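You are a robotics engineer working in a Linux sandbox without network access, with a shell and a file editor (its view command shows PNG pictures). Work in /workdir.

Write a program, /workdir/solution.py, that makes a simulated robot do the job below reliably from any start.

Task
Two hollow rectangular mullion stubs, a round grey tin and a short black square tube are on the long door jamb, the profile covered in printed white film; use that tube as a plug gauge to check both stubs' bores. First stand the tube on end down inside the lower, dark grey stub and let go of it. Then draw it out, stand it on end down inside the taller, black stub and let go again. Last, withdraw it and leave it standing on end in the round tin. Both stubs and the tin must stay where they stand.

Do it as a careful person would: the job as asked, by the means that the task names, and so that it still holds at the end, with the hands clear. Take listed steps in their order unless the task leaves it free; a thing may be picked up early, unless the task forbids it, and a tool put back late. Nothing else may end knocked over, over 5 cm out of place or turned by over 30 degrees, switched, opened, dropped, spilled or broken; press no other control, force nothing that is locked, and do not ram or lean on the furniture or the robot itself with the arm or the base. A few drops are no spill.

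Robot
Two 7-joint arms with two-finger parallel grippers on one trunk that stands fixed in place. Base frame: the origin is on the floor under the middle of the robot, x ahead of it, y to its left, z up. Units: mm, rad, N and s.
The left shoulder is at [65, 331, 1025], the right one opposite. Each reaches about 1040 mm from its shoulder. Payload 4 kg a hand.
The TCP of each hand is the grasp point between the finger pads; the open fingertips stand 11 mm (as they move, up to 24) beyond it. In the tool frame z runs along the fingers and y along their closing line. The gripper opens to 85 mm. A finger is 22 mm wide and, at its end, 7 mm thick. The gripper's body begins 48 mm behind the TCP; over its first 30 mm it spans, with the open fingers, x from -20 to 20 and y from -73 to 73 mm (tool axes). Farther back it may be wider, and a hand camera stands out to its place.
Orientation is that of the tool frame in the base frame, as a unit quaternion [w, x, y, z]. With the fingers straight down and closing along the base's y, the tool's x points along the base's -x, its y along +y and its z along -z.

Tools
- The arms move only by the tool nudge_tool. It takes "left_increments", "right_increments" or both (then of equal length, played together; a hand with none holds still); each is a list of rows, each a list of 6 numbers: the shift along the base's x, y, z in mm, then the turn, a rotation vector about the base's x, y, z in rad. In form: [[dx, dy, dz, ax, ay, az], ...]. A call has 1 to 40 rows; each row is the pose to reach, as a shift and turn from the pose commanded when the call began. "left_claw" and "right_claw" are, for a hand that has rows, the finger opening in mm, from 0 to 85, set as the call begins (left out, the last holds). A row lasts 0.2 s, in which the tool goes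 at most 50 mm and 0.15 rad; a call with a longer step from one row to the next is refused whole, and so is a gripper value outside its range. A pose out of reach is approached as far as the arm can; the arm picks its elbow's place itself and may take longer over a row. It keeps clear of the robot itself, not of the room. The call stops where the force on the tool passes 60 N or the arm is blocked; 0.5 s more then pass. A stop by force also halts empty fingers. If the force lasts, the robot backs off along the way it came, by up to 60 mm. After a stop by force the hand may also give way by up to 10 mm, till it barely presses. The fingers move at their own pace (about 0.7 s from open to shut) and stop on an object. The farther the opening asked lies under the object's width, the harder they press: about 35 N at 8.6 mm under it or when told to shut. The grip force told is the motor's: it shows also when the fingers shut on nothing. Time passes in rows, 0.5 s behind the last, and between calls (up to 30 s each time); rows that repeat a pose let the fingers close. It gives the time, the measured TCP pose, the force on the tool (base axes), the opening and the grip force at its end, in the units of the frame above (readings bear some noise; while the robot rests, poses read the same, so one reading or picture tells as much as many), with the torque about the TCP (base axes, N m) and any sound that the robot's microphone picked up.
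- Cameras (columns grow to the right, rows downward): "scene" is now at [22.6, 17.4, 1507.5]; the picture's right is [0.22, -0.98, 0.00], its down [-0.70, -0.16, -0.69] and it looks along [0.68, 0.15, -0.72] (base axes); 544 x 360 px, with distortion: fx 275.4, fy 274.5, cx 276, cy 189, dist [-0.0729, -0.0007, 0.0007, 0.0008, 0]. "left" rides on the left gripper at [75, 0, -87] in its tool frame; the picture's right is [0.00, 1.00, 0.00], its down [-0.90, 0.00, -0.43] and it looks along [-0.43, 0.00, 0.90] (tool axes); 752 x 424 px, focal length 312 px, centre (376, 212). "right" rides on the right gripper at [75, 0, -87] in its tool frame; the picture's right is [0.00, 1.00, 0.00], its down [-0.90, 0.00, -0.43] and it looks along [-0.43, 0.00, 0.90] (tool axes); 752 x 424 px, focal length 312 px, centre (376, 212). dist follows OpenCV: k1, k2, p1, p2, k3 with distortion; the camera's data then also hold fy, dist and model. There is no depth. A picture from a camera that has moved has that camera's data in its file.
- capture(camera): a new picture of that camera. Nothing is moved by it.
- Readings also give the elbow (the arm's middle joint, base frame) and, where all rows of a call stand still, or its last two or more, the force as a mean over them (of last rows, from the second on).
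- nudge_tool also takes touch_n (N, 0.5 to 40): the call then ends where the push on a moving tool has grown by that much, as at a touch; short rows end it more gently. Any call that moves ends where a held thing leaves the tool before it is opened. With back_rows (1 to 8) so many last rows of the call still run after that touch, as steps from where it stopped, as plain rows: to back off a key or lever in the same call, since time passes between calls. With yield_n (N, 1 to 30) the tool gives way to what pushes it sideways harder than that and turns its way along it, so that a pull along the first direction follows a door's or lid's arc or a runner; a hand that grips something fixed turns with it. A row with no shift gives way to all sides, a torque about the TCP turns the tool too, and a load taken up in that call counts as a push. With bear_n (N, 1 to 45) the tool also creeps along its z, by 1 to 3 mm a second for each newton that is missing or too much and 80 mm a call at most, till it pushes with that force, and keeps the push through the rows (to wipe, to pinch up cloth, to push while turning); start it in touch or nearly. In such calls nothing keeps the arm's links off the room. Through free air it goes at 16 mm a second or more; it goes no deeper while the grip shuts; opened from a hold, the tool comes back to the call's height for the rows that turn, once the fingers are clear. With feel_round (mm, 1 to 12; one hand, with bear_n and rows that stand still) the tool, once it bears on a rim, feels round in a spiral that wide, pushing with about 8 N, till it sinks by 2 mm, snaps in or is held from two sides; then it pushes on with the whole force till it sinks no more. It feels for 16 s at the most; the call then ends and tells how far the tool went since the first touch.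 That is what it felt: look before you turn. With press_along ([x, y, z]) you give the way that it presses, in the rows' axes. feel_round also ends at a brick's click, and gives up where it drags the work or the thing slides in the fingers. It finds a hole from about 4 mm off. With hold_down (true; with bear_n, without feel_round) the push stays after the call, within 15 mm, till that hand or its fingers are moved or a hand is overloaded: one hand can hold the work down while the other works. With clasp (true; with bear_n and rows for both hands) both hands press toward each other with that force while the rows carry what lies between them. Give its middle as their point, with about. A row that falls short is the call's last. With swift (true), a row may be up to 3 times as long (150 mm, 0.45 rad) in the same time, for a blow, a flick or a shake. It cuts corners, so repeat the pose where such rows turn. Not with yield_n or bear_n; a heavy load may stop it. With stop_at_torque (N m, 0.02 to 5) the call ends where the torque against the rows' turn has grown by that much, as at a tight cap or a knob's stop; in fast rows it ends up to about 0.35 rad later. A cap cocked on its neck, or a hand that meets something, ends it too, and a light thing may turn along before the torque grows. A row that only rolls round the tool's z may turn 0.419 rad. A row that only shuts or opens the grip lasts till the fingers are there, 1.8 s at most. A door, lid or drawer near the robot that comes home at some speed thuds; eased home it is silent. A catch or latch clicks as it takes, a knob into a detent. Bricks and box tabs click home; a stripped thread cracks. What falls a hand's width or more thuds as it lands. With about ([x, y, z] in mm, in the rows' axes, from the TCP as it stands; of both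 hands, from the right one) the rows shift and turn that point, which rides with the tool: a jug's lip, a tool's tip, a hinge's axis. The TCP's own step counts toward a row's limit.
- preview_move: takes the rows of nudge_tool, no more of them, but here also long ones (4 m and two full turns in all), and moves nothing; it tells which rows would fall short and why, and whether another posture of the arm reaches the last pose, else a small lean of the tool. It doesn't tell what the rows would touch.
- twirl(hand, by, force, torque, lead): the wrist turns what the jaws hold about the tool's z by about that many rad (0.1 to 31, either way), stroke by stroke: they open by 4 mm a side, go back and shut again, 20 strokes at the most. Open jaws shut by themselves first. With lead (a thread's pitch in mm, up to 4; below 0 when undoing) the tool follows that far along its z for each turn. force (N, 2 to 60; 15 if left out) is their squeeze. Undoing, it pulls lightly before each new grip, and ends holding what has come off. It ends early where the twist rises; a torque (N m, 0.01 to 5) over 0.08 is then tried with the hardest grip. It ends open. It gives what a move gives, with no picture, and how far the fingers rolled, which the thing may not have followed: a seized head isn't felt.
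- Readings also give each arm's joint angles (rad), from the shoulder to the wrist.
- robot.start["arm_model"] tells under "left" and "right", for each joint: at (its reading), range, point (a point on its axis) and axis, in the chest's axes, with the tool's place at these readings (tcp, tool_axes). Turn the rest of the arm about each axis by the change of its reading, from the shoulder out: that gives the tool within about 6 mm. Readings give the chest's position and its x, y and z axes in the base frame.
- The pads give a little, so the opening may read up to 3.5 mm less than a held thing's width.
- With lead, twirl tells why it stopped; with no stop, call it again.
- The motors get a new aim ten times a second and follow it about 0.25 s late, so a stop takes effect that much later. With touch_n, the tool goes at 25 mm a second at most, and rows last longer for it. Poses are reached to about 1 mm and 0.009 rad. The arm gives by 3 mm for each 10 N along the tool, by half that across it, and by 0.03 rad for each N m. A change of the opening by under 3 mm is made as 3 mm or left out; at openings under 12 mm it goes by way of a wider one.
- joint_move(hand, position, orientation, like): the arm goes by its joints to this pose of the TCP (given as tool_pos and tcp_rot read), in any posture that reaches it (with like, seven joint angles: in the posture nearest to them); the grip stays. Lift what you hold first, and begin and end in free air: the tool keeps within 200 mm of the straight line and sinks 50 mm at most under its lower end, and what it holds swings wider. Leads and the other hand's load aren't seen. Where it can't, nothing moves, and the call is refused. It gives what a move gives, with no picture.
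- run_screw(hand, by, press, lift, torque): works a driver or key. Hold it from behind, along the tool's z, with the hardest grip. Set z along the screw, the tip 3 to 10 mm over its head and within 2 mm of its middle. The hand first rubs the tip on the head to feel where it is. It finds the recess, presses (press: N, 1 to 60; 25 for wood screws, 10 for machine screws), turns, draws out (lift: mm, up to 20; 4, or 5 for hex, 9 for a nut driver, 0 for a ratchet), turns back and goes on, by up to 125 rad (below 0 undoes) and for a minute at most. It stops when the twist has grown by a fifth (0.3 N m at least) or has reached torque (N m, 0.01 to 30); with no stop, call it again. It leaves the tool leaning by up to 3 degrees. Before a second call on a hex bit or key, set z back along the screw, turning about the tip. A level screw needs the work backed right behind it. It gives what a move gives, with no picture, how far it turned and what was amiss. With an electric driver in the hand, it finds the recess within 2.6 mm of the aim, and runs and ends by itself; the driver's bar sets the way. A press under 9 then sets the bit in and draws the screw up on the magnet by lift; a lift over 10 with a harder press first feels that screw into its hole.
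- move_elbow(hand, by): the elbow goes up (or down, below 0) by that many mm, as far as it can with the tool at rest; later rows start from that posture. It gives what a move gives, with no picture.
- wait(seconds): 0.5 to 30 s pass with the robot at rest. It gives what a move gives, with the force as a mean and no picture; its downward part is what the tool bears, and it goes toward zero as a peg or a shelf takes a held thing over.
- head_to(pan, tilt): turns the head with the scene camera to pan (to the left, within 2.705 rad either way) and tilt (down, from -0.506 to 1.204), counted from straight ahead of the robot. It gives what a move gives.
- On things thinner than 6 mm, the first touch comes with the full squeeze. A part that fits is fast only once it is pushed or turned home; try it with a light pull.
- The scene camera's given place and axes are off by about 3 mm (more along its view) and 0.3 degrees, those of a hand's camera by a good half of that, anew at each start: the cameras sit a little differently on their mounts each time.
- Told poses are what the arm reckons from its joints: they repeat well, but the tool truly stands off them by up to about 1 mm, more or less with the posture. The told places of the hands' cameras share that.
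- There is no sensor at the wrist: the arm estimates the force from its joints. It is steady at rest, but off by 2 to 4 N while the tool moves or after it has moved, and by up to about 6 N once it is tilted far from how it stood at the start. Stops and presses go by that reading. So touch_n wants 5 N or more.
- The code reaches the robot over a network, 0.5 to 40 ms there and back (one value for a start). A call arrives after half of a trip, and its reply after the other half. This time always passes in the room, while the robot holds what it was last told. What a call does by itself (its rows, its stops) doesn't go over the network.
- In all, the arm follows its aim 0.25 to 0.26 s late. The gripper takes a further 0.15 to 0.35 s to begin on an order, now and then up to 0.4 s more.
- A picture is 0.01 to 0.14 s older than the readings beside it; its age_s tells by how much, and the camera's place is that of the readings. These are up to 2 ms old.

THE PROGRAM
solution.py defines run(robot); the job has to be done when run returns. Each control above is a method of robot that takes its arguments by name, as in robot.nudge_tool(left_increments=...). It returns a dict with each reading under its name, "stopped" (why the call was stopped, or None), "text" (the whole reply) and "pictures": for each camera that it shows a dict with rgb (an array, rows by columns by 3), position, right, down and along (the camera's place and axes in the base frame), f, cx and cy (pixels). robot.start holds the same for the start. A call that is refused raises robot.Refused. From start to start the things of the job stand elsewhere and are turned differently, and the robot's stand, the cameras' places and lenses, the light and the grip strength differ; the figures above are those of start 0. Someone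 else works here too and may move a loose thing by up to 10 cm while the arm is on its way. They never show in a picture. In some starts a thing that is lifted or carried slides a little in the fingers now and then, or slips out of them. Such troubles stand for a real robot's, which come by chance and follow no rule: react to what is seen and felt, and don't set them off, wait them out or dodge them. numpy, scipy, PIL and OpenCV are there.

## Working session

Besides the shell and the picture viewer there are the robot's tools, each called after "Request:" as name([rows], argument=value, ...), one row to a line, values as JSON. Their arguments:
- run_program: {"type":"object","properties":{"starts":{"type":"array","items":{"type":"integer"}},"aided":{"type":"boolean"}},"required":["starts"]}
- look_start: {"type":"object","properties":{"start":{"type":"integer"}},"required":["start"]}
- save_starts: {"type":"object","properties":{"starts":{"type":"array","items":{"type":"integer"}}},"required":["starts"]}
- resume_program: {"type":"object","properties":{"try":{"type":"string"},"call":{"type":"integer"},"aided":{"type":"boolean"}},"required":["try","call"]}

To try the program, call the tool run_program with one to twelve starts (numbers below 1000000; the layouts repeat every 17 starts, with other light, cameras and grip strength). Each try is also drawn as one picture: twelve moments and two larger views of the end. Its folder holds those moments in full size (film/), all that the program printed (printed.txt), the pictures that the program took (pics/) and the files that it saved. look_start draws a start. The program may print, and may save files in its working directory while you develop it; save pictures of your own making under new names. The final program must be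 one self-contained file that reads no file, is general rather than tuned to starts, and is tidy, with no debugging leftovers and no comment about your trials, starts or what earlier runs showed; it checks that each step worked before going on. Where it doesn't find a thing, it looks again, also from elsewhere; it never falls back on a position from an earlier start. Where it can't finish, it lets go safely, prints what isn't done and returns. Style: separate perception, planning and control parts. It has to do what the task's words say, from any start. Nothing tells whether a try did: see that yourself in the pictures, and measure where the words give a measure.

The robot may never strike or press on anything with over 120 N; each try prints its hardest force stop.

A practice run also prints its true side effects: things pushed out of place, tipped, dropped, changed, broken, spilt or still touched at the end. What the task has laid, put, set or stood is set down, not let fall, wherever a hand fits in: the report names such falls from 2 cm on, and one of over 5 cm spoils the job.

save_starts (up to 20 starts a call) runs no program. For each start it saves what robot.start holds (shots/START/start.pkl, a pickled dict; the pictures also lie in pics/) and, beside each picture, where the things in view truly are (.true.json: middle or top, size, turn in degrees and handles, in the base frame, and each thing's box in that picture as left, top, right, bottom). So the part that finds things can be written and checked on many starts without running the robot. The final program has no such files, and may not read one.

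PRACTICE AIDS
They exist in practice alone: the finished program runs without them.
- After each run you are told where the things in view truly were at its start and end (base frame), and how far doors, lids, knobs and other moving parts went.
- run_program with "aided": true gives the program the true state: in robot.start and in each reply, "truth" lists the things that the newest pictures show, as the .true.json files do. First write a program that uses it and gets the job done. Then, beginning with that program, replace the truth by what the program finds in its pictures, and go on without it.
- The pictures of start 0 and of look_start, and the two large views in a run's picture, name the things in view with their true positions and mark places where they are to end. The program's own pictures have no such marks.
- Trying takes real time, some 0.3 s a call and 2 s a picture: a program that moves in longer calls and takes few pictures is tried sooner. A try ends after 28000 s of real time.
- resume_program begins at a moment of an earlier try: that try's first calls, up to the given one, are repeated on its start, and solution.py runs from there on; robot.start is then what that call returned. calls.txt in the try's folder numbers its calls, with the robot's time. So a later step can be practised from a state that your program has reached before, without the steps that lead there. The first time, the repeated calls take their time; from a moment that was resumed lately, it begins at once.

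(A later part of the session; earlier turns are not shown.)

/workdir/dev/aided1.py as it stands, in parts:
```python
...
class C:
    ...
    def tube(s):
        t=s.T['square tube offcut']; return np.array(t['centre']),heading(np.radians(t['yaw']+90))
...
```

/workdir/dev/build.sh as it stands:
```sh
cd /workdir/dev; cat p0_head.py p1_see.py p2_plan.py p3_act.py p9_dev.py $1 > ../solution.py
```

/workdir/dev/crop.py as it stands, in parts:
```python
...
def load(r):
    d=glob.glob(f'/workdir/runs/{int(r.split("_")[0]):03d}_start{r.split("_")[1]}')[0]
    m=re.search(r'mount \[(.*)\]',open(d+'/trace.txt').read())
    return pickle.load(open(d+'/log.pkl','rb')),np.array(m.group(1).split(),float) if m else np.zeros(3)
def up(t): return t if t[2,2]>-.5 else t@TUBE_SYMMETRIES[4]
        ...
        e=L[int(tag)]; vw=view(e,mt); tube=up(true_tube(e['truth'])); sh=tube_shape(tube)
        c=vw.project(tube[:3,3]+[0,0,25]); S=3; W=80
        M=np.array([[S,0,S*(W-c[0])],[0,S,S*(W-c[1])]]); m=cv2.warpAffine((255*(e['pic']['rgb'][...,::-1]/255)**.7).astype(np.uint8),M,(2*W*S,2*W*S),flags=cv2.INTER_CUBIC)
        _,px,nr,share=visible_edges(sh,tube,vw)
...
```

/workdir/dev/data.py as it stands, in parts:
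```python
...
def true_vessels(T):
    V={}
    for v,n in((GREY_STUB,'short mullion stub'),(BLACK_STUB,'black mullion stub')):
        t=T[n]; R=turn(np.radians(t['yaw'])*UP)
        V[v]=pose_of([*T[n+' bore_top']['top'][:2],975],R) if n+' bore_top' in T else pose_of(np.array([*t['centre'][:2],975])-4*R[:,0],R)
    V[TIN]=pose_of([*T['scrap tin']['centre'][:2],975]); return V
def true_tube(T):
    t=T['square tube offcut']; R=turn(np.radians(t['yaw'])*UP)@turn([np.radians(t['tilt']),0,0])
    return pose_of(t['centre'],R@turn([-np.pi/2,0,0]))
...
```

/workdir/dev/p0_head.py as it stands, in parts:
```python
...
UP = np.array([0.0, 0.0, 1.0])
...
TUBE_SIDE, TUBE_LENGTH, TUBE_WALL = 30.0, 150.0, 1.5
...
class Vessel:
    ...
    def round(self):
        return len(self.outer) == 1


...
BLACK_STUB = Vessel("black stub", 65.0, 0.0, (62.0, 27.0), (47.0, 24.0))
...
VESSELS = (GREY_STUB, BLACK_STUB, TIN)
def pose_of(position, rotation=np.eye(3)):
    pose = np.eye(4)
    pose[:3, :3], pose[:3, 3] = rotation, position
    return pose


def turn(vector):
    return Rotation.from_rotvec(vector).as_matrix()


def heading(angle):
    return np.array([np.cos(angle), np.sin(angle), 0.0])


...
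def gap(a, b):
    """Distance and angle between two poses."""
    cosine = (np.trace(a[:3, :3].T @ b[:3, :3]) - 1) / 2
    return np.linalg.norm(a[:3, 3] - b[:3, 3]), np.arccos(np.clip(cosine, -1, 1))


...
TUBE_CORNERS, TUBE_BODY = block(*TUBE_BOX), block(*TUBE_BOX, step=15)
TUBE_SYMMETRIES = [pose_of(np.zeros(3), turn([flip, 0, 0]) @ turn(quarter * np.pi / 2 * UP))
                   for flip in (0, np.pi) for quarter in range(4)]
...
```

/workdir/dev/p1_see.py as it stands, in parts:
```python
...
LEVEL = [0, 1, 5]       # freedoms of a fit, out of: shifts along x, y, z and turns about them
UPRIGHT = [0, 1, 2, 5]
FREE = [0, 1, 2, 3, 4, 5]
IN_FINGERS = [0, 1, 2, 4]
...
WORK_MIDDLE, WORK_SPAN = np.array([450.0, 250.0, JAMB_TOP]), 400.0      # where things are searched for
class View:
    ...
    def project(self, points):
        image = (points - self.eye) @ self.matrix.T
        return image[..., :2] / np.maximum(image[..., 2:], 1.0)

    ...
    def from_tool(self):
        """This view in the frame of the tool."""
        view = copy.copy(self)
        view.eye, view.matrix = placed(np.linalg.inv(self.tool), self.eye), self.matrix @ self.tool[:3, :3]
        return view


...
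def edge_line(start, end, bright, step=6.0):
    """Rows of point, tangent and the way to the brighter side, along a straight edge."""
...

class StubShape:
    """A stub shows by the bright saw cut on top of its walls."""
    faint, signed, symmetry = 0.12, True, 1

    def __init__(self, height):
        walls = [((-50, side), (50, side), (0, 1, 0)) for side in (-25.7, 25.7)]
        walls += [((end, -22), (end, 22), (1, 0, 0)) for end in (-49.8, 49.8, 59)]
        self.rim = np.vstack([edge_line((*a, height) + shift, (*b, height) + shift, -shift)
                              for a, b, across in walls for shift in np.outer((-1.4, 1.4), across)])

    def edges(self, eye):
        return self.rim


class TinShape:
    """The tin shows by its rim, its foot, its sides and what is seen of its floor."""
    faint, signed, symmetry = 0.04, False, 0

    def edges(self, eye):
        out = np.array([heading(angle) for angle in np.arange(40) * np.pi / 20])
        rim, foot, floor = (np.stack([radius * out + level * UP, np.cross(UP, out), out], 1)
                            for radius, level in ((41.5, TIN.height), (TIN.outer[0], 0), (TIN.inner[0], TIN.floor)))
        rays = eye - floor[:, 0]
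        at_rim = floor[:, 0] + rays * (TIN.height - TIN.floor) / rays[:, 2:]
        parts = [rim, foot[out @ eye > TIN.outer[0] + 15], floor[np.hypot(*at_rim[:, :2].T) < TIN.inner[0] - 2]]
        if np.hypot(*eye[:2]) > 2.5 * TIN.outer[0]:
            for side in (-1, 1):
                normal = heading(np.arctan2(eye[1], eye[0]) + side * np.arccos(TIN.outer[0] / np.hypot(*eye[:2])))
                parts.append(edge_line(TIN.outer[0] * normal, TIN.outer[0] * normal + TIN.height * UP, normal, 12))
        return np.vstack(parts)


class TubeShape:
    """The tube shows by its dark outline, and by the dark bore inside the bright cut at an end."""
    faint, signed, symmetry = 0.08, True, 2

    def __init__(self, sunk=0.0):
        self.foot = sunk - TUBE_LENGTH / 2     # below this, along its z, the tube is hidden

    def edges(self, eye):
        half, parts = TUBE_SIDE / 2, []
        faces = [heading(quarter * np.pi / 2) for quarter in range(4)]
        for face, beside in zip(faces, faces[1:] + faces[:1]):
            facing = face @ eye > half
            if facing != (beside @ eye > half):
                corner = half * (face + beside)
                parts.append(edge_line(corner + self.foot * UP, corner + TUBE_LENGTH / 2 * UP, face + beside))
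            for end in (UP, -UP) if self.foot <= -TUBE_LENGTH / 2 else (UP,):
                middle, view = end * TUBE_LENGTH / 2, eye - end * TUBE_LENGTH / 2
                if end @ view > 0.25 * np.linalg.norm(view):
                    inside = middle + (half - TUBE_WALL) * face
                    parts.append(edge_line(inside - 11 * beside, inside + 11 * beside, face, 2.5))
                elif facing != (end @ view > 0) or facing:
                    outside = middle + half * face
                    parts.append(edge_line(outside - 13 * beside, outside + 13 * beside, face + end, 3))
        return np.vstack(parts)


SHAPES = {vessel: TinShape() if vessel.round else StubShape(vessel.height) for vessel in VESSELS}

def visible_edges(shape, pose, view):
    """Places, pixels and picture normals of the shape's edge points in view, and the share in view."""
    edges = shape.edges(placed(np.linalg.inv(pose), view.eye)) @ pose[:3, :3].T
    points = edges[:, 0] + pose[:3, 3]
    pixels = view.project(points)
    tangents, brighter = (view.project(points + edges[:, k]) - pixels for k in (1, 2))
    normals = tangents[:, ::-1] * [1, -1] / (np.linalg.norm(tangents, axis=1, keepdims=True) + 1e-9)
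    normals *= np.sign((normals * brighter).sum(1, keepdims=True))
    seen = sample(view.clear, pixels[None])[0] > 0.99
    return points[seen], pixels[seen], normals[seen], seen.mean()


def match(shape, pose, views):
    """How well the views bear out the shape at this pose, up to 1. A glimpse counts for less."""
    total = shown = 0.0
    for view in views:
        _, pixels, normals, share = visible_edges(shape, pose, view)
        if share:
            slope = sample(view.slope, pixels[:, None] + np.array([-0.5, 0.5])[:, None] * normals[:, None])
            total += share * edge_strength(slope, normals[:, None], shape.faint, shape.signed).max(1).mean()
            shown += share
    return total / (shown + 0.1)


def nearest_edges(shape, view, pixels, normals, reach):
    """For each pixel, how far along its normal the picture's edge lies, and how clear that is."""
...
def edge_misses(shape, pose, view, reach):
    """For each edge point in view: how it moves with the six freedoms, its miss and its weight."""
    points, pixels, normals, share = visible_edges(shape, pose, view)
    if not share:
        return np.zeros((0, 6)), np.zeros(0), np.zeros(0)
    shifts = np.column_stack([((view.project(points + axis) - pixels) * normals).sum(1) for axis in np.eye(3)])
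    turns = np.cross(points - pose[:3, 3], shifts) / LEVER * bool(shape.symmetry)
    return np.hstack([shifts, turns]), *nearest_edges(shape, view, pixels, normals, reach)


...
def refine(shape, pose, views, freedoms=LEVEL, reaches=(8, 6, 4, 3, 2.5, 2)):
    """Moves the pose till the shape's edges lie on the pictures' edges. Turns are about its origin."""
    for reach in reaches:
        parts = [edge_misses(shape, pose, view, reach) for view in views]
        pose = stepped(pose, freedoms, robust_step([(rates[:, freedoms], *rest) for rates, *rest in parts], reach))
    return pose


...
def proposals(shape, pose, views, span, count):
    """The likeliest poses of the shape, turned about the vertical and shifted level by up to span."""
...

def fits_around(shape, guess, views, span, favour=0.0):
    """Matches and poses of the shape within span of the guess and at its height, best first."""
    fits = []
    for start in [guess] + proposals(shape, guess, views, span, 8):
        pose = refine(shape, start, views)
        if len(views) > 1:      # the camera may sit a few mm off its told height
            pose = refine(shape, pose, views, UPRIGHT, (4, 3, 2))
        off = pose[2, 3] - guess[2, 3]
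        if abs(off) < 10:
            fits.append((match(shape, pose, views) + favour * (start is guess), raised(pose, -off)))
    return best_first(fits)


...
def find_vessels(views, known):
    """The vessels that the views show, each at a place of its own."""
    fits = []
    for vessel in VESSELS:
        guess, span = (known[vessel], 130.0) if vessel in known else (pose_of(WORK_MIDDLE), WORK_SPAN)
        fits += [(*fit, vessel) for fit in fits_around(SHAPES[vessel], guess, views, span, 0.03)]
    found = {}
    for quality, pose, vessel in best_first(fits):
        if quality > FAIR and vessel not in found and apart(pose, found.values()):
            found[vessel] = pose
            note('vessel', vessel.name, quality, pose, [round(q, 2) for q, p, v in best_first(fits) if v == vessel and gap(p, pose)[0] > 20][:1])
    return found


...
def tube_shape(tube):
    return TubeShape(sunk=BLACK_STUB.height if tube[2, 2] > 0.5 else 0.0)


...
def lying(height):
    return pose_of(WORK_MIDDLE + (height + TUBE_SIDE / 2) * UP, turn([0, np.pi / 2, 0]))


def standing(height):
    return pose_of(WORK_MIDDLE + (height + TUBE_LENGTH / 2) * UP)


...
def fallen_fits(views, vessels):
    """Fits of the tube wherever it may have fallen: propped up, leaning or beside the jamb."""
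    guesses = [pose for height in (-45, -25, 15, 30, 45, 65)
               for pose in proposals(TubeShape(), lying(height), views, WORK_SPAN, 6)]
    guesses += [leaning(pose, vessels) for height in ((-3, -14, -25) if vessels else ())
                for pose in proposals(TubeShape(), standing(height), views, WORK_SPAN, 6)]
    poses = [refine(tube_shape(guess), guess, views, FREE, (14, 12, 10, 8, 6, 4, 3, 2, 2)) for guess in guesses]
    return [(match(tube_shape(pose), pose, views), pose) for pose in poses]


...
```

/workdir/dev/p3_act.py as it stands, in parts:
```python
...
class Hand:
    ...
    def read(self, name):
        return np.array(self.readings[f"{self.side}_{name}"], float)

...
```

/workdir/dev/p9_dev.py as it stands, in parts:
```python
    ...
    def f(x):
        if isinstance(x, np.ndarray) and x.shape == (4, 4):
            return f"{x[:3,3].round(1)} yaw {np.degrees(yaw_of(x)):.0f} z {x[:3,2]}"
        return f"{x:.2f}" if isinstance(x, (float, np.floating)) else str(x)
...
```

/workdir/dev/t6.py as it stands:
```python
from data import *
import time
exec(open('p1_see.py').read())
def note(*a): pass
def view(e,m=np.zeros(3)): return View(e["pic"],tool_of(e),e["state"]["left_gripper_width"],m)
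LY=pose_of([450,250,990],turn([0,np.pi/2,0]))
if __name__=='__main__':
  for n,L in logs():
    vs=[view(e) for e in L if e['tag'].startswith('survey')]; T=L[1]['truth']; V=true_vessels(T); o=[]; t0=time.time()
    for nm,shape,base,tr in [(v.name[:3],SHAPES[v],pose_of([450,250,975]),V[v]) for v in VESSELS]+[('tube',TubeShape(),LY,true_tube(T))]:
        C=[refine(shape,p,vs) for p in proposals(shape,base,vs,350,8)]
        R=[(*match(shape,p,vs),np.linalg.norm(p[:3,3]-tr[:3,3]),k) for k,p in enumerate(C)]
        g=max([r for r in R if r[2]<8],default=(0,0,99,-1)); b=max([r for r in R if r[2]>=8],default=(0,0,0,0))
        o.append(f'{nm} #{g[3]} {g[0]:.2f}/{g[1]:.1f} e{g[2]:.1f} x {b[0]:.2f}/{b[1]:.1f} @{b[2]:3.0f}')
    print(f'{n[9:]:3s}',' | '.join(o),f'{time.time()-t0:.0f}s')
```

View /workdir/tmp/s.png

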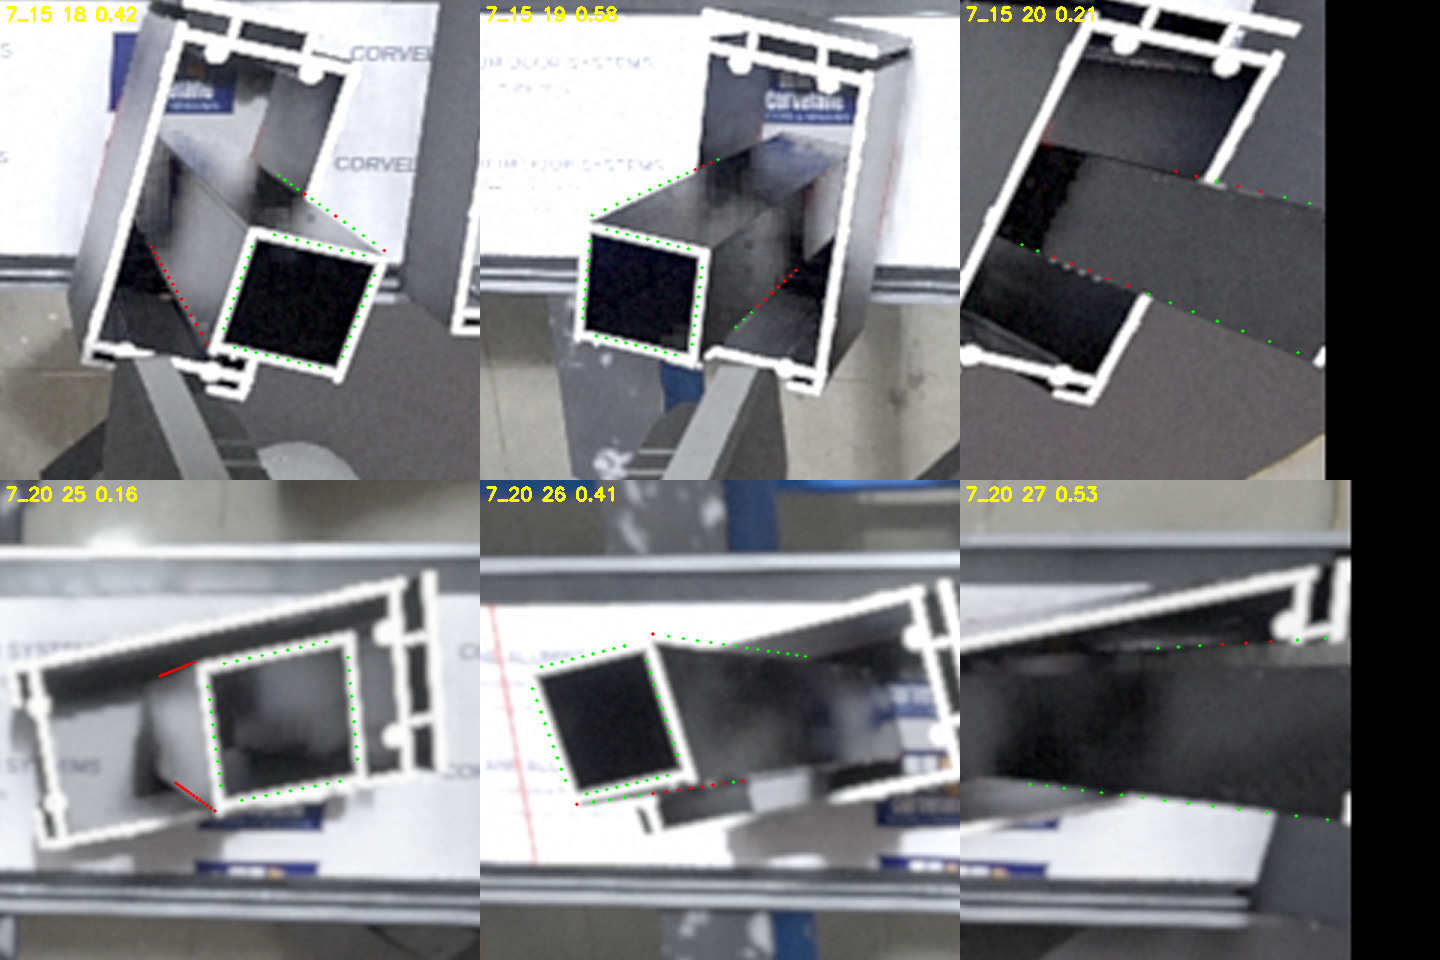

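```bash
cd /workdir/dev; python3 - <<'E'
s=open('p1_see.py').read()
def rep(a,b):
    global s
    assert s.count(a)==1,(s.count(a),a)
    s=s.replace(a,b)
a=s.index('class TubeShape:'); b=s.index('SHAPES = {')
s=s[:a]+'''class TubeTopShape:
    """A standing tube's sides mirror what is round it; it shows by the dark bore inside the bright cut on top."""
    faint, signed, symmetry, worth = 0.08, True, 4, 0.8

    def edges(self, eye):
        return np.vstack([end_line(UP, face, TUBE_SIDE / 2 - TUBE_WALL, face) for face in TUBE_FACES])


class TubeShape:
    """A lying or held tube shows by its dark outline, and by its bore where an end is seen."""
    faint, signed, symmetry, worth = 0.08, True, 2, 1.0

    def edges(self, eye):
        half, parts = TUBE_SIDE / 2, []
        for face, beside in zip(TUBE_FACES, TUBE_FACES[1:] + TUBE_FACES[:1]):
            facing = face @ eye > half
            if facing != (beside @ eye > half):
                corner = half * (face + beside)
                parts.append(edge_line(corner - TUBE_LENGTH / 2 * UP, corner + TUBE_LENGTH / 2 * UP, face + beside))
            for end in (UP, -UP):
                view = eye - end * TUBE_LENGTH / 2
                if end @ view > 0.25 * np.linalg.norm(view):
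                    parts.append(end_line(end, face, half - TUBE_WALL, face))
                elif facing or end @ view > 0:
                    parts.append(end_line(end, face, half, face + end))
        return np.vstack(parts)


'''+s[b:]
rep('''class StubShape:''','''def end_line(end, face, out, bright):
    """An edge across one end of the tube, that far out toward one of its faces."""
    middle, along = end * TUBE_LENGTH / 2 + out * face, (out - 2) * np.cross(end, face)
    return edge_line(middle - along, middle + along, bright, 2.7)


class StubShape:''')
rep('faint, signed, symmetry = 0.12, True, 1','faint, signed, symmetry, worth = 0.12, True, 1, 1.0')
rep('faint, signed, symmetry = 0.04, False, 0','faint, signed, symmetry, worth = 0.04, False, 0, 1.0')
rep('return total / (shown + 0.1)','return shape.worth * total / (shown + 0.1)')
rep('return TubeShape(sunk=BLACK_STUB.height if tube[2, 2] > 0.5 else 0.0)','return TubeTopShape() if tube[2, 2] > 0.5 else TubeShape()')
rep('for pose in proposals(TubeShape(), standing(height)','for pose in proposals(TubeTopShape(), standing(height)')
rep('def fits_around(shape, guess, views, span, favour=0.0):','def fits_around(shape, guess, views, span, favour=0.0, freedoms=LEVEL):')
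rep('''        pose = refine(shape, start, views)
        if len(views) > 1:      # the camera may sit a few mm off its told height
            pose = refine(shape, pose, views, UPRIGHT, (4, 3, 2))
''','''        pose = refine(shape, refine(shape, start, views, LEVEL, (8, 6, 4)), views, freedoms, (4, 3, 2.5, 2))
''')
rep('fits_around(SHAPES[vessel], guess, views, span, 0.03)]','fits_around(SHAPES[vessel], guess, views, span, 0.03, UPRIGHT)]')
open('p1_see.py','w').write(s)
s=open('p0_head.py').read()
rep('TUBE_SYMMETRIES = [','TUBE_FACES = [heading(quarter * np.pi / 2) for quarter in range(4)]\nTUBE_SYMMETRIES = [')
open('p0_head.py','w').write(s)
E
cat > t14.py <<'E'
from crop import *
def surveys(L):
    # triples of lookout views
    idx=[i for i,e in enumerate(L) if abs(e['state']['left_tool_pos'][2]-1225)<4 and e['state']['left_gripper_width']>40][4:]
    out=[]; 
    for i in idx:
        if out and i==out[-1][-1]+1 and len(out[-1])<6: out[-1].append(i)
        else: out.append([i])
    return [o[:3] for o in out if len(o)>=3]
if __name__=='__main__':
 for r in sys.argv[1:]:
  L,mt=load(r)
  for tri in surveys(L)[:5]:
    vs=[view(L[i],mt) for i in tri]; tube=up(true_tube(L[tri[-1]]['truth'])); o=[]; t0=time.time()
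    for g in (lying(0),standing(2)):
        F=fits_around(tube_shape(g),g,vs,WORK_SPAN)
        good=[f for f in F if gap(f[1],tube)[0]<8]; bad=[f for f in F if gap(f[1],tube)[0]>=8]
        o.append((f'true {good[0][0]:.2f} e {gap(good[0][1],tube)[0]:.1f}' if good else ' '*15)+f' false {bad[0][0]:.2f} @{gap(bad[0][1],tube)[0]:3.0f}')
    print(r,tri[0],tube[:3,3].round(),' | '.join(o),f'{time.time()-t0:.0f}s')
E
(python3 t14.py 7_9 7_15 > /tmp/a.txt & python3 t14.py 7_20 7_31 > /tmp/b.txt; wait; cat /tmp/a.txt /tmp/b.txt)
```

```text
7_9 4 [544. 403. 990.] true 0.75 e 0.7 false 0.44 @ 52 |                 false 0.32 @198 5s
7_9 11 [ 321.  184. 1050.]                 false 0.38 @265 | true 0.31 e 2.3 false 0.32 @500 4s
7_9 18 [ 458.  340. 1050.]                 false 0.38 @118 | true 0.34 e 2.4 false 0.30 @294 4s
7_9 25 [ 648.  463. 1054.]                 false 0.38 @200 | true 0.65 e 2.5 false 0.35 @ 49 4s
7_15 4 [508. 336. 990.] true 0.67 e 0.8 false 0.37 @ 12 |                 false 0.50 @175 4s
7_15 11 [ 286.  148. 1050.]                 false 0.36 @111 | true 0.38 e 3.0 false 0.51 @238 4s
7_15 18 [ 359.  235. 1050.]                 false 0.36 @211 | true 0.35 e 2.2 false 0.50 @142 4s
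7_15 24 [ 359.  235. 1050.]                 false 0.41 @225 | true 0.33 e 2.5 false 0.29 @498 4s
7_15 30 [ 359.  235. 1050.]                 false 0.49 @283 | true 0.40 e 2.3 false 0.50 @142 4s
7_20 4 [544. 322. 990.] true 0.45 e 3.2 false 0.23 @191 |                 false 0.42 @307 4s
7_20 11 [545. 331. 990.] true 0.44 e 2.4 false 0.29 @ 28 |                 false 0.42 @303 4s
7_20 18 [ 322.  112. 1050.]                 false 0.23 @119 | true 0.33 e 2.3 false 0.42 @607 4s
7_20 25 [ 428.  206. 1050.]                 false 0.24 @ 78 | true 0.30 e 2.2 false 0.43 @466 4s
7_20 31 [ 428.  206. 1050.]                 false 0.24 @ 78 | true 0.33 e 2.1 false 0.44 @465 4s
7_31 4 [505. 332. 990.] true 0.62 e 0.7 false 0.27 @123 |                 false 0.44 @332 4s
7_31 11 [520. 331. 990.] true 0.60 e 1.0 false 0.23 @208 |                 false 0.33 @322 4s
7_31 18 [ 323.  111. 1050.]                 false 0.25 @120 | true 0.46 e 2.8 false 0.34 @521 4s
7_31 25 [ 422.  213. 1050.]                 false 0.30 @124 | true 0.44 e 2.1 false 0.42 @467 4s
7_31 32 [ 622.  451. 1054.]                 false 0.30 @186 | true 0.48 e 2.2 false 0.41 @284 3s
```

```bash
cd /workdir/dev; cat > t15.py <<'E'
from t14 import *
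for r in sys.argv[1:]:
  L,mt=load(r)
  for tri in surveys(L)[:5]:
    vs=[view(L[i],mt) for i in tri]; tube=up(true_tube(L[tri[-1]]['truth']))
    if tube[2,2]<.5: continue
    sh=TubeTopShape(); o=[]
    for fr in (LEVEL,UPRIGHT,FREE):
        p=refine(sh,tube,vs,fr); o.append(f'{match(sh,p,vs):.2f} {p[:3,3]-tube[:3,3]}')
    for v in vs:
        p=refine(sh,tube,[v]); o.append(f'[{visible_edges(sh,p,v)[3]:.1f} {match(sh,p,[v]):.2f} {p[:2,3]-tube[:2,3]}]')
    print(r,tri[0],*o)
E
python3 t15.py 7_9 7_15 7_20 7_31
```

```text
7_9 11 0.49 [-1.    0.15  0.  ] 0.51 [-1.12  0.17 -0.42] 0.73 [ 5.84 -4.73 -0.01] [1.0 0.51 [-1.21  0.14]] [1.0 0.41 [-0.71  0.26]] [0.0 0.00 [0. 0.]]
7_9 18 0.49 [-1.03  0.61  0.  ] 0.47 [-0.95  0.79 -0.66] 0.53 [-1.81 -1.62 -0.31] [0.7 0.43 [-1.08  0.34]] [1.0 0.40 [-0.63  0.95]] [1.0 0.54 [0.06 1.05]]
7_9 25 0.62 [-1.78  0.36  0.  ] 0.62 [ 1.1   3.72 -7.16] 0.61 [ 3.77  1.47 -6.66] [1.0 0.62 [-1.78  0.36]] [0.0 0.00 [0. 0.]] [0.0 0.00 [0. 0.]]
7_15 11 0.46 [-0.11  0.59  0.  ] 0.41 [0.19 0.82 0.69] 0.70 [ 7.01 -2.79  1.22] [1.0 0.39 [-0.02  1.04]] [1.0 0.49 [-0.33  0.19]] [0.0 0.00 [0. 0.]]
7_15 18 0.44 [ 0.46 -0.38  0.  ] 0.44 [ 0.36 -0.34 -0.21] 0.73 [ 5.76 -8.73  0.74] [1.0 0.45 [ 0.24 -0.41]] [1.0 0.39 [ 0.53 -0.46]] [0.0 0.00 [0. 0.]]
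7_15 24 0.45 [ 0.32 -0.48  0.  ] 0.45 [ 0.27 -0.34 -0.39] 0.73 [ 6.16 -8.55  0.69] [1.0 0.48 [ 0.26 -0.42]] [0.0 0.00 [0. 0.]] [1.0 0.39 [ 0.4  -0.49]]
7_15 30 0.46 [-0.73  1.03  0.  ] 0.67 [-4.04  0.55 -7.57] 0.67 [-1.15 -4.49 -6.7 ] [1.0 0.46 [-0.73  1.03]] [0.0 0.00 [0. 0.]] [0.0 0.00 [0. 0.]]
7_20 18 0.36 [-1.09 -0.    0.  ] 0.37 [-0.82  0.37  0.73] 0.43 [3.19 3.52 0.17] [1.0 0.37 [-0.62  0.83]] [0.7 0.47 [ 0.18 -1.5 ]] [0.0 0.00 [0. 0.]]
7_20 25 0.42 [ 0.52 -0.49  0.  ] 0.46 [ 0.39 -0.49 -2.01] 0.45 [-2.82 -4.11 -1.61] [1.0 0.35 [ 0.84 -0.06]] [1.0 0.46 [ 0.31 -0.49]] [0.0 0.00 [0. 0.]]
7_20 31 0.43 [ 0.9  -0.23  0.  ] 0.45 [ 0.55 -0.53 -1.4 ] 0.45 [-1.76 -4.55 -0.84] [1.0 0.46 [-0.69  0.65]] [0.0 0.00 [0. 0.]] [1.0 0.47 [ 0.65 -0.  ]]
7_31 18 0.46 [ 0.02 -0.3   0.  ] 0.42 [ 0.11 -0.06  0.39] 0.42 [1.02 1.3  0.3 ] [1.0 0.48 [ 0.2  -0.03]] [0.7 0.51 [ 0.95 -1.37]] [0.0 0.00 [0. 0.]]
7_31 25 0.58 [-0.42 -0.56  0.  ] 0.59 [-0.44 -0.7  -0.49] 0.56 [-1.82 -1.77 -0.39] [1.0 0.47 [-0.41 -0.45]] [1.0 0.63 [-0.52 -0.79]] [0.0 0.16 [-1.16 -1.16]]
7_31 32 0.53 [ 0.56 -1.35  0.  ] 0.53 [ 0.59 -1.28 -0.16] 0.60 [ 0.7  -4.48 -0.66] [1.0 0.42 [-0.64 -0.09]] [0.7 0.51 [ 0.61 -1.4 ]] [0.0 0.00 [0. 0.]]
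```

```bash
cd /workdir/dev; cat > t16.py <<'E'
from t14 import *
for r in sys.argv[1:]:
  L,mt=load(r); o=[]
  for e in L:
    v=view(e,mt); tube=up(true_tube(e['truth']))
    if tube[2,2]<.9 or e['state']['left_gripper_width']<40: continue
    sh=TubeTopShape(); p=refine(sh,tube,[v])
    pts,px,nr,share=visible_edges(sh,p,v)
    if share<.9: continue
    m,w=nearest_edges(sh,v,px,nr,4); d=((pts-v.eye)@v.matrix[2]).mean()
    o.append((round(d),round(np.average(m,weights=w),2)))
  print(r,sorted(o))
# stub and tin residuals
for r in sys.argv[1:]:
  L,mt=load(r); V=true_vessels(L[5]['truth']); o=[]
  for ves in VESSELS[:2]:
    a=[]
    for e in L[4:7]:
        v=view(e,mt); sh=SHAPES[ves]; p=refine(sh,V[ves],[v]); pts,px,nr,share=visible_edges(sh,p,v)
        if share>.5: m,w=nearest_edges(sh,v,px,nr,2.5); a.append(round(np.average(m,weights=w),2))
    o.append(a)
  print(r,o)
E
python3 t16.py 7_9 7_15 7_20 7_31 | sed 's/np.float64//g; s/[()]//g' | cut -c1-400
```

```text
7_9 [149, -0.92, 151, -0.75, 198, -0.82, 204, -0.88, 206, -0.76, 210, -0.76, 234, -0.78]
7_15 [153, -0.62, 176, -1.0, 176, -0.83, 177, -0.78, 177, -0.75, 178, -0.94, 195, -0.81, 206, -1.03, 206, -1.01, 206, -0.96, 206, -0.93, 207, -0.9, 207, -0.88, 207, -0.88, 209, -0.81, 218, -1.0, 220, -1.0, 220, -0.99, 220, -0.9, 221, -0.99, 221, -0.96, 221, -0.92]
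7_20 [150, -0.58, 186, -1.26, 186, -1.24, 186, -1.19, 186, -1.16, 187, -1.2, 187, -1.19, 187, -1.16, 192, -1.15, 199, -1.29, 199, -1.22, 199, -1.22, 200, -1.3, 200, -1.29, 201, -1.26, 201, -1.11, 231, -1.3, 232, -1.38, 232, -1.36, 232, -1.36, 232, -1.3, 233, -1.37, 234, -1.32]
7_31 [148, -0.81, 150, -0.82, 188, -0.92, 190, -0.86, 203, -0.77, 204, -0.88]
7_9 [[-0.13, -0.15, -0.14], [-0.05, -0.08, -0.17]]
7_15 [[-0.28, -0.34], [-0.34, -0.23, -0.24]]
7_20 [[-0.25, -0.41], [-0.29, -0.32, -0.4]]
7_31 [[-0.25, -0.33], [-0.12, -0.27, -0.22]]
```

```bash
cd /workdir/dev; python3 - <<'E'
s=open('p1_see.py').read()
def rep(a,b):
    global s
    assert s.count(a)==1,(s.count(a),a)
    s=s.replace(a,b)
rep('''class StubShape:''','''def bore_line(end, face, eye):
    """An inner edge of the tube's end. The glare of the cut reaches about a pixel into the bore."""
    glare = min(np.linalg.norm(eye - end * TUBE_LENGTH / 2) / 360, 1.0)
    return end_line(end, face, TUBE_SIDE / 2 - TUBE_WALL - glare, face)


class StubShape:''')
rep('end_line(UP, face, TUBE_SIDE / 2 - TUBE_WALL, face)','bore_line(UP, face, eye)')
rep('end_line(end, face, half - TUBE_WALL, face)','bore_line(end, face, eye)')
open('p1_see.py','w').write(s)
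E
python3 t15.py 7_9 7_15 7_20 7_31 | cut -c1-150; (python3 t14.py 7_9 7_15 > /tmp/a.txt & python3 t14.py 7_20 7_31 > /tmp/b.txt; wait; cat /tmp/a.txt /tmp/b.txt)
```

```text
7_9 11 0.74 [-0.63 -0.63  0.  ] 0.74 [-0.42 -0.49  0.19] 0.74 [-1.08 -4.17  0.32] [1.0 0.69 [-0.58 -0.33]] [1.0 0.71 [ 0.04 -0.11]] [0.0 0.00 [0. 0.]]
7_9 18 0.75 [-0.31  0.54  0.  ] 0.75 [-0.19  0.71 -0.42] 0.75 [ 0.93  2.9  -0.38] [0.7 0.69 [-0.36  0.12]] [1.0 0.71 [0.11 0.91]] [1.0 0.71 [-0.38  0.
7_9 25 0.71 [-1.41 -0.3   0.  ] 0.71 [-1.89 -1.04  1.43] 0.71 [1.54 0.74 0.17] [1.0 0.71 [-1.41 -0.3 ]] [0.0 0.00 [0. 0.]] [0.0 0.00 [0. 0.]]
7_15 11 0.72 [0.5  0.08 0.  ] 0.73 [ 1.06 -0.03  1.25] 0.73 [ 1.14 -3.67  1.13] [1.0 0.67 [0.44 0.22]] [1.0 0.71 [-0.06 -0.58]] [0.0 0.00 [0. 0.]]
7_15 18 0.74 [-0.16  0.46  0.  ] 0.74 [-0.15  0.39  0.3 ] 0.75 [ 1.58 -2.88  0.38] [1.0 0.71 [-0.22  0.44]] [1.0 0.71 [-0.03  0.49]] [0.0 0.00 [0. 0.]
7_15 24 0.74 [-0.41  0.35  0.  ] 0.74 [-0.3   0.27  0.04] 0.75 [ 1.63 -3.1   0.19] [1.0 0.71 [-0.34  0.41]] [0.0 0.00 [0. 0.]] [1.0 0.71 [-0.37  0.41]
7_15 30 0.71 [-0.27  0.32  0.  ] 0.71 [-0.08  0.39  0.59] 0.71 [-1.33 -3.65  0.26] [1.0 0.71 [-0.27  0.32]] [0.0 0.00 [0. 0.]] [0.0 0.00 [0. 0.]]
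7_20 18 0.70 [ 0.18 -0.25  0.  ] 0.70 [ 0.28 -0.19  0.34] 0.70 [ 0.11 -0.85  0.44] [1.0 0.66 [-0.15  0.28]] [0.7 0.67 [ 0.02 -0.43]] [0.0 0.00 [0. 0.]
7_20 25 0.70 [-0.32  0.22  0.  ] 0.71 [-0.46  0.16 -1.43] 0.72 [-1.71 -0.16 -1.31] [1.0 0.67 [-0.24  0.31]] [1.0 0.68 [-1.23 -0.29]] [0.0 0.00 [0. 0.]
7_20 31 0.71 [-0.27 -0.01  0.  ] 0.71 [-0.26  0.06 -0.46] 0.71 [-1.2  -0.6  -0.46] [1.0 0.67 [-0.18  0.08]] [0.0 0.00 [0. 0.]] [1.0 0.69 [-0.77  0.09]
7_31 18 0.72 [ 0.98 -0.57  0.  ] 0.72 [ 0.81 -0.72 -0.29] 0.72 [-1.56 -2.16  0.36] [1.0 0.69 [ 0.71 -0.6 ]] [0.8 0.70 [ 0.98 -0.54]] [0.0 0.00 [0. 0.]
7_31 25 0.73 [-0.07 -1.21  0.  ] 0.73 [-0.04 -1.2   0.12] 0.73 [ 1.23 -0.26  0.22] [1.0 0.68 [ 0.09 -0.89]] [1.0 0.70 [-0.   -1.11]] [0.0 0.00 [-0.52 
7_31 32 0.73 [-0.2  -0.93  0.  ] 0.74 [ 0.15 -0.37 -0.94] 0.74 [ 2.49  0.92 -0.26] [1.0 0.71 [-0.16 -0.7 ]] [0.7 0.68 [-0.63 -1.47]] [0.0 0.00 [0. 0.]
7_9 4 [544. 403. 990.] true 0.75 e 0.7 false 0.44 @ 52 |                 false 0.40 @201 4s
7_9 11 [ 321.  184. 1050.]                 false 0.37 @265 | true 0.56 e 2.2 false 0.40 @502 4s
7_9 18 [ 458.  340. 1050.]                 false 0.37 @118 | true 0.38 e 3.0 false 0.49 @382 5s
7_9 25 [ 648.  463. 1054.]                 false 0.37 @200 | true 0.71 e 2.3 false 0.41 @ 72 4s
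7_15 4 [508. 336. 990.] true 0.67 e 0.8 false 0.37 @ 12 |                 false 0.48 @174 4s
7_15 11 [ 286.  148. 1050.]                 false 0.36 @303 | true 0.73 e 2.5 false 0.49 @238 4s
7_15 18 [ 359.  235. 1050.]                 false 0.40 @224 | true 0.70 e 2.2 false 0.51 @142 4s
7_15 24 [ 359.  235. 1050.]                 false 0.41 @225 | true 0.67 e 2.1 false 0.48 @142 5s
7_15 30 [ 359.  235. 1050.]                 false 0.49 @283 | true 0.70 e 2.2 false 0.50 @142 4s
7_20 4 [544. 322. 990.] true 0.47 e 3.1 false 0.24 @190 |                 false 0.43 @114 4s
7_20 11 [545. 331. 990.] true 0.44 e 2.4 false 0.29 @ 28 |                 false 0.44 @292 4s
7_20 18 [ 322.  112. 1050.]                 false 0.24 @119 | true 0.68 e 2.1 false 0.34 @520 4s
7_20 25 [ 428.  206. 1050.]                 false 0.24 @ 78 | true 0.45 e 3.0 false 0.42 @114 4s
7_20 31 [ 428.  206. 1050.]                 false 0.24 @ 78 | true 0.51 e 2.5 false 0.46 @125 4s
7_31 4 [505. 332. 990.] true 0.66 e 0.6 false 0.28 @ 50 |                 false 0.45 @328 4s
7_31 11 [520. 331. 990.] true 0.60 e 1.0 false 0.26 @550 |                 false 0.52 @267 4s
7_31 18 [ 323.  111. 1050.]                 false 0.29 @293 | true 0.68 e 2.3 false 0.48 @384 4s
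7_31 25 [ 422.  213. 1050.]                 false 0.29 @124 | true 0.62 e 2.2 false 0.51 @404 4s
7_31 32 [ 622.  451. 1054.]                 false 0.28 @186 | true 0.74 e 2.2 false 0.48 @231 3s
```

```bash
cd /workdir/dev; sed -i 's/c=vw.project(tube\[:3,3\]+\[0,0,25\]); S=3; W=80/st_=tube[2,2]>.5; c=vw.project(tube[:3,3]+[0,0,25*st_]); S,W=(3,80) if st_ else (2.4,100)/; s/(2\*W\*S,2\*W\*S)/(480,480)/' crop.py; python3 crop.py 7_20:4,5,6,11,12,13
```

```text
(no output)
```

View /workdir/tmp/s.png

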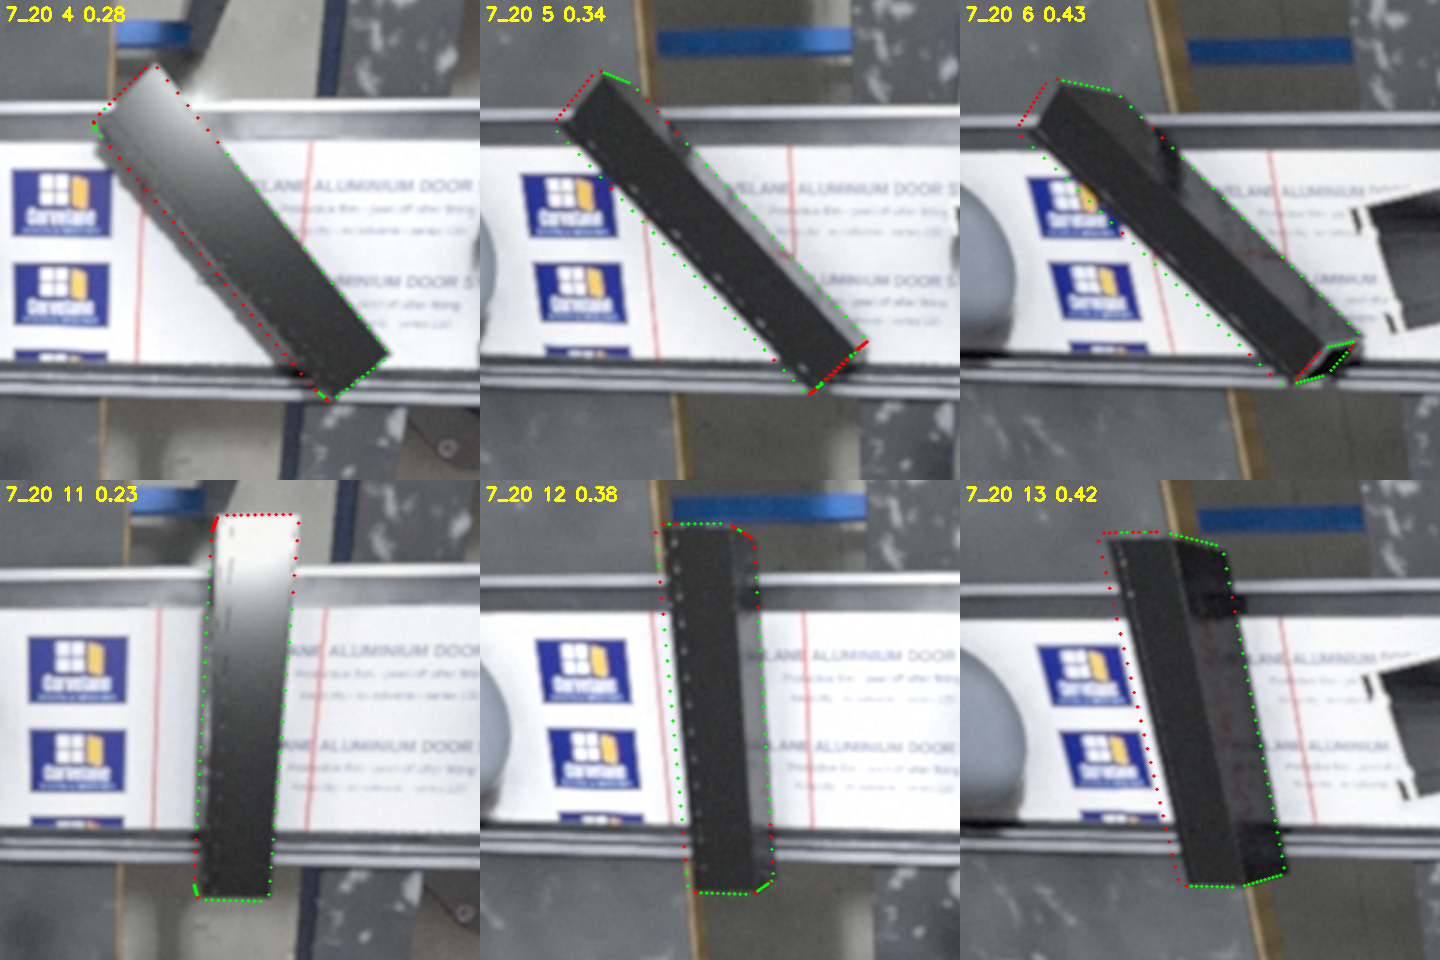

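```bash
cd /workdir/dev; python3 - <<'E'
s=open('p1_see.py').read()
def rep(a,b):
    global s
    assert s.count(a)==1,(s.count(a),a)
    s=s.replace(a,b)
a=s.index('def bore_line('); b=s.index('class StubShape')
s=s[:a]+'''class Shape:
    """The edges by which a thing is known; edges(eye) gives those that are seen from that place."""
    faint = 0.08        # a slope of brightness that barely counts as an edge
    signed = True       # whether the brighter side of each edge is known
    glare = 0.0         # how many pixels the brighter side reaches over an edge
    symmetry = 1        # how often it looks the same in a turn about the vertical; 0 if round
    worth = 1.0         # of a perfect match: small shapes match by chance more easily


'''+s[b:]
rep('bore_line(UP, face, eye)','end_line(UP, face, TUBE_SIDE / 2 - TUBE_WALL, face)')
rep('bore_line(end, face, eye)','end_line(end, face, half - TUBE_WALL, face)')
for n in ('Stub','Tin','TubeTop','Tube'): rep(f'class {n}Shape:',f'class {n}Shape(Shape):')
rep('faint, signed, symmetry, worth = 0.12, True, 1, 1.0','faint, glare = 0.12, 0.25')
rep('faint, signed, symmetry, worth = 0.04, False, 0, 1.0','faint, signed, symmetry = 0.04, False, 0')
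rep('faint, signed, symmetry, worth = 0.08, True, 4, 0.8','glare, symmetry, worth = 0.9, 4, 0.7')
rep('faint, signed, symmetry, worth = 0.08, True, 2, 1.0','glare, symmetry = 0.7, 2')
rep('''    return points[seen], pixels[seen], normals[seen], seen.mean()''','''    return points[seen], (pixels - shape.glare * normals)[seen], normals[seen], seen.mean()''')
rep('''    shifts = np.column_stack([((view.project(points + axis) - pixels) * normals).sum(1) for axis in np.eye(3)])
''','''    shifts = ((view.project(points + np.eye(3)[:, None]) - view.project(points)) * normals).sum(-1).T
''')
open('p1_see.py','w').write(s)
E
cat > t17.py <<'E'
from t14 import *
def sets():
    for r in ('7_9','7_15','7_20','7_31'):
        L,mt=load(r)
        for tri in surveys(L)[:2]:
            if abs(true_tube(L[tri[-1]]['truth'])[2,2])<.5: yield r,[view(L[i],mt) for i in tri],L[tri[-1]]['truth']
for r,vs,T in sets():
    tube=true_tube(T); o=[]; V=true_vessels(T)
    for g in (0,.4,.7,1.0):
        TubeShape.glare=g; p=refine(TubeShape(),tube,vs); o.append(f'{match(TubeShape(),p,vs):.2f} e{gap(p,tube)[0]:.1f}')
    o.append('|')
    for g in (0,.25,.5):
        StubShape.glare=g
        for v in VESSELS[:2]:
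            p=refine(SHAPES[v],V[v],vs,UPRIGHT); o.append(f'{match(SHAPES[v],p,vs):.2f} e{gap(p,V[v])[0]:.1f}')
    print(r,*o)
for r in ('7_9','7_15','7_20','7_31'):
    L,mt=load(r)
    for i,e in enumerate(L[:-1]):
        if e['state']['left_gripper_width']<40 and L[i+1]['state']['left_gripper_width']<40:
            vs=[view(e,mt),view(L[i+1],mt)]; ex=np.linalg.inv(vs[0].tool)@true_tube(e['truth']); o=[]
            ex=max((ex@s for s in TUBE_SYMMETRIES),key=lambda p:-p[2,2]+p[0,0]); ex=pose_of(ex[:3,3],turn([0,np.arctan2(ex[0,2],ex[2,2]),0]))
            for g in (0,.4,.7,1.0):
                TubeShape.glare=g; ws=[v.from_tool() for v in vs]; p=refine(TubeShape(),ex,ws,IN_FINGERS); o.append(f'{match(TubeShape(),p,ws):.2f} e{p[:3,3]-ex[:3,3]}')
            print(r,i,*o)
E
python3 t17.py
```

```text
7_9 0.75 e0.5 0.77 e0.7 0.77 e0.6 0.76 e0.7 | 0.53 e1.4 0.65 e1.3 0.54 e1.4 0.65 e1.4 0.53 e1.6 0.65 e1.4
7_15 0.67 e0.7 0.69 e0.5 0.70 e0.4 0.70 e0.2 | 0.46 e1.9 0.63 e1.5 0.46 e2.1 0.63 e1.6 0.47 e2.3 0.64 e1.6
7_20 0.44 e3.1 0.50 e2.6 0.52 e2.7 0.53 e2.6 | 0.43 e1.6 0.50 e2.0 0.43 e1.5 0.51 e2.0 0.43 e1.7 0.51 e2.1
7_20 0.44 e2.5 0.50 e2.4 0.57 e2.5 0.59 e2.6 | 0.42 e1.7 0.49 e1.8 0.42 e1.6 0.50 e1.7 0.43 e1.6 0.51 e1.6
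7_31 0.61 e0.8 0.68 e0.1 0.69 e0.3 0.69 e0.5 | 0.43 e2.7 0.56 e2.0 0.44 e2.7 0.57 e2.0 0.45 e2.6 0.57 e2.1
7_31 0.60 e1.0 0.64 e0.5 0.65 e0.5 0.65 e0.7 | 0.46 e2.8 0.59 e2.0 0.47 e2.7 0.60 e2.1 0.47 e2.8 0.60 e2.3
7_9 9 0.64 e[ 1.02  1.08 -0.81] 0.65 e[ 1.14  1.18 -1.08] 0.65 e[ 1.5   1.22 -1.58] 0.64 e[ 2.34  1.19 -2.6 ]
7_9 16 0.58 e[-0.51  0.2   0.07] 0.57 e[ 0.17  0.17 -0.65] 0.57 e[ 0.69  0.17 -1.2 ] 0.56 e[ 1.27  0.19 -1.83]
7_9 23 0.69 e[-1.56  1.5   1.15] 0.69 e[-1.1   1.46  0.76] 0.69 e[-0.43  1.49 -0.  ] 0.68 e[ 0.29  1.51 -0.82]
7_15 9 0.77 e[-0.42 -0.42 -0.27] 0.75 e[ 0.56 -0.4  -1.09] 0.77 e[ 1.13 -0.38 -1.71] 0.75 e[ 1.86 -0.38 -2.45]
7_15 16 0.52 e[-1.37 -0.4   0.64] 0.51 e[-0.5  -0.32 -0.48] 0.51 e[ 0.29 -0.32 -1.41] 0.50 e[ 0.85 -0.32 -2.15]
7_20 9 0.68 e[-0.51 -0.67  2.01] 0.68 e[-0.46 -0.67  1.23] 0.68 e[-0.41 -0.68  0.66] 0.68 e[-0.4  -0.67 -0.01]
7_20 16 0.66 e[-1.15 -1.73  1.58] 0.66 e[-1.12 -1.68  0.07] 0.66 e[-1.18 -1.69 -1.36] 0.66 e[-1.24 -1.68 -2.67]
7_20 23 0.45 e[-0.09 -0.81  2.  ] 0.43 e[ 0.93 -0.66  0.77] 0.43 e[ 1.03 -0.83  0.9 ] 0.43 e[ 1.22 -0.83  0.84]
7_31 9 0.68 e[-0.18 -0.55  0.62] 0.68 e[-0.13 -0.51 -0.14] 0.68 e[-0.17 -0.53 -0.86] 0.67 e[-0.06 -0.47 -1.11]
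7_31 16 0.73 e[-1.11 -0.71  1.31] 0.74 e[-1.04 -0.71 -0.55] 0.72 e[-1.15 -0.71 -1.99] 0.72 e[-1.11 -0.7  -3.21]
7_31 23 0.57 e[-0.4   0.64  1.1 ] 0.58 e[0.43 0.68 0.1 ] 0.59 e[ 1.01  0.72 -0.84] 0.58 e[ 1.74  0.67 -1.77]
7_31 30 0.57 e[-0.55  0.15 -1.1 ] 0.58 e[ 0.33  0.15 -1.69] 0.58 e[ 1.05  0.2  -2.12] 0.58 e[ 1.45  0.19 -2.44]
```

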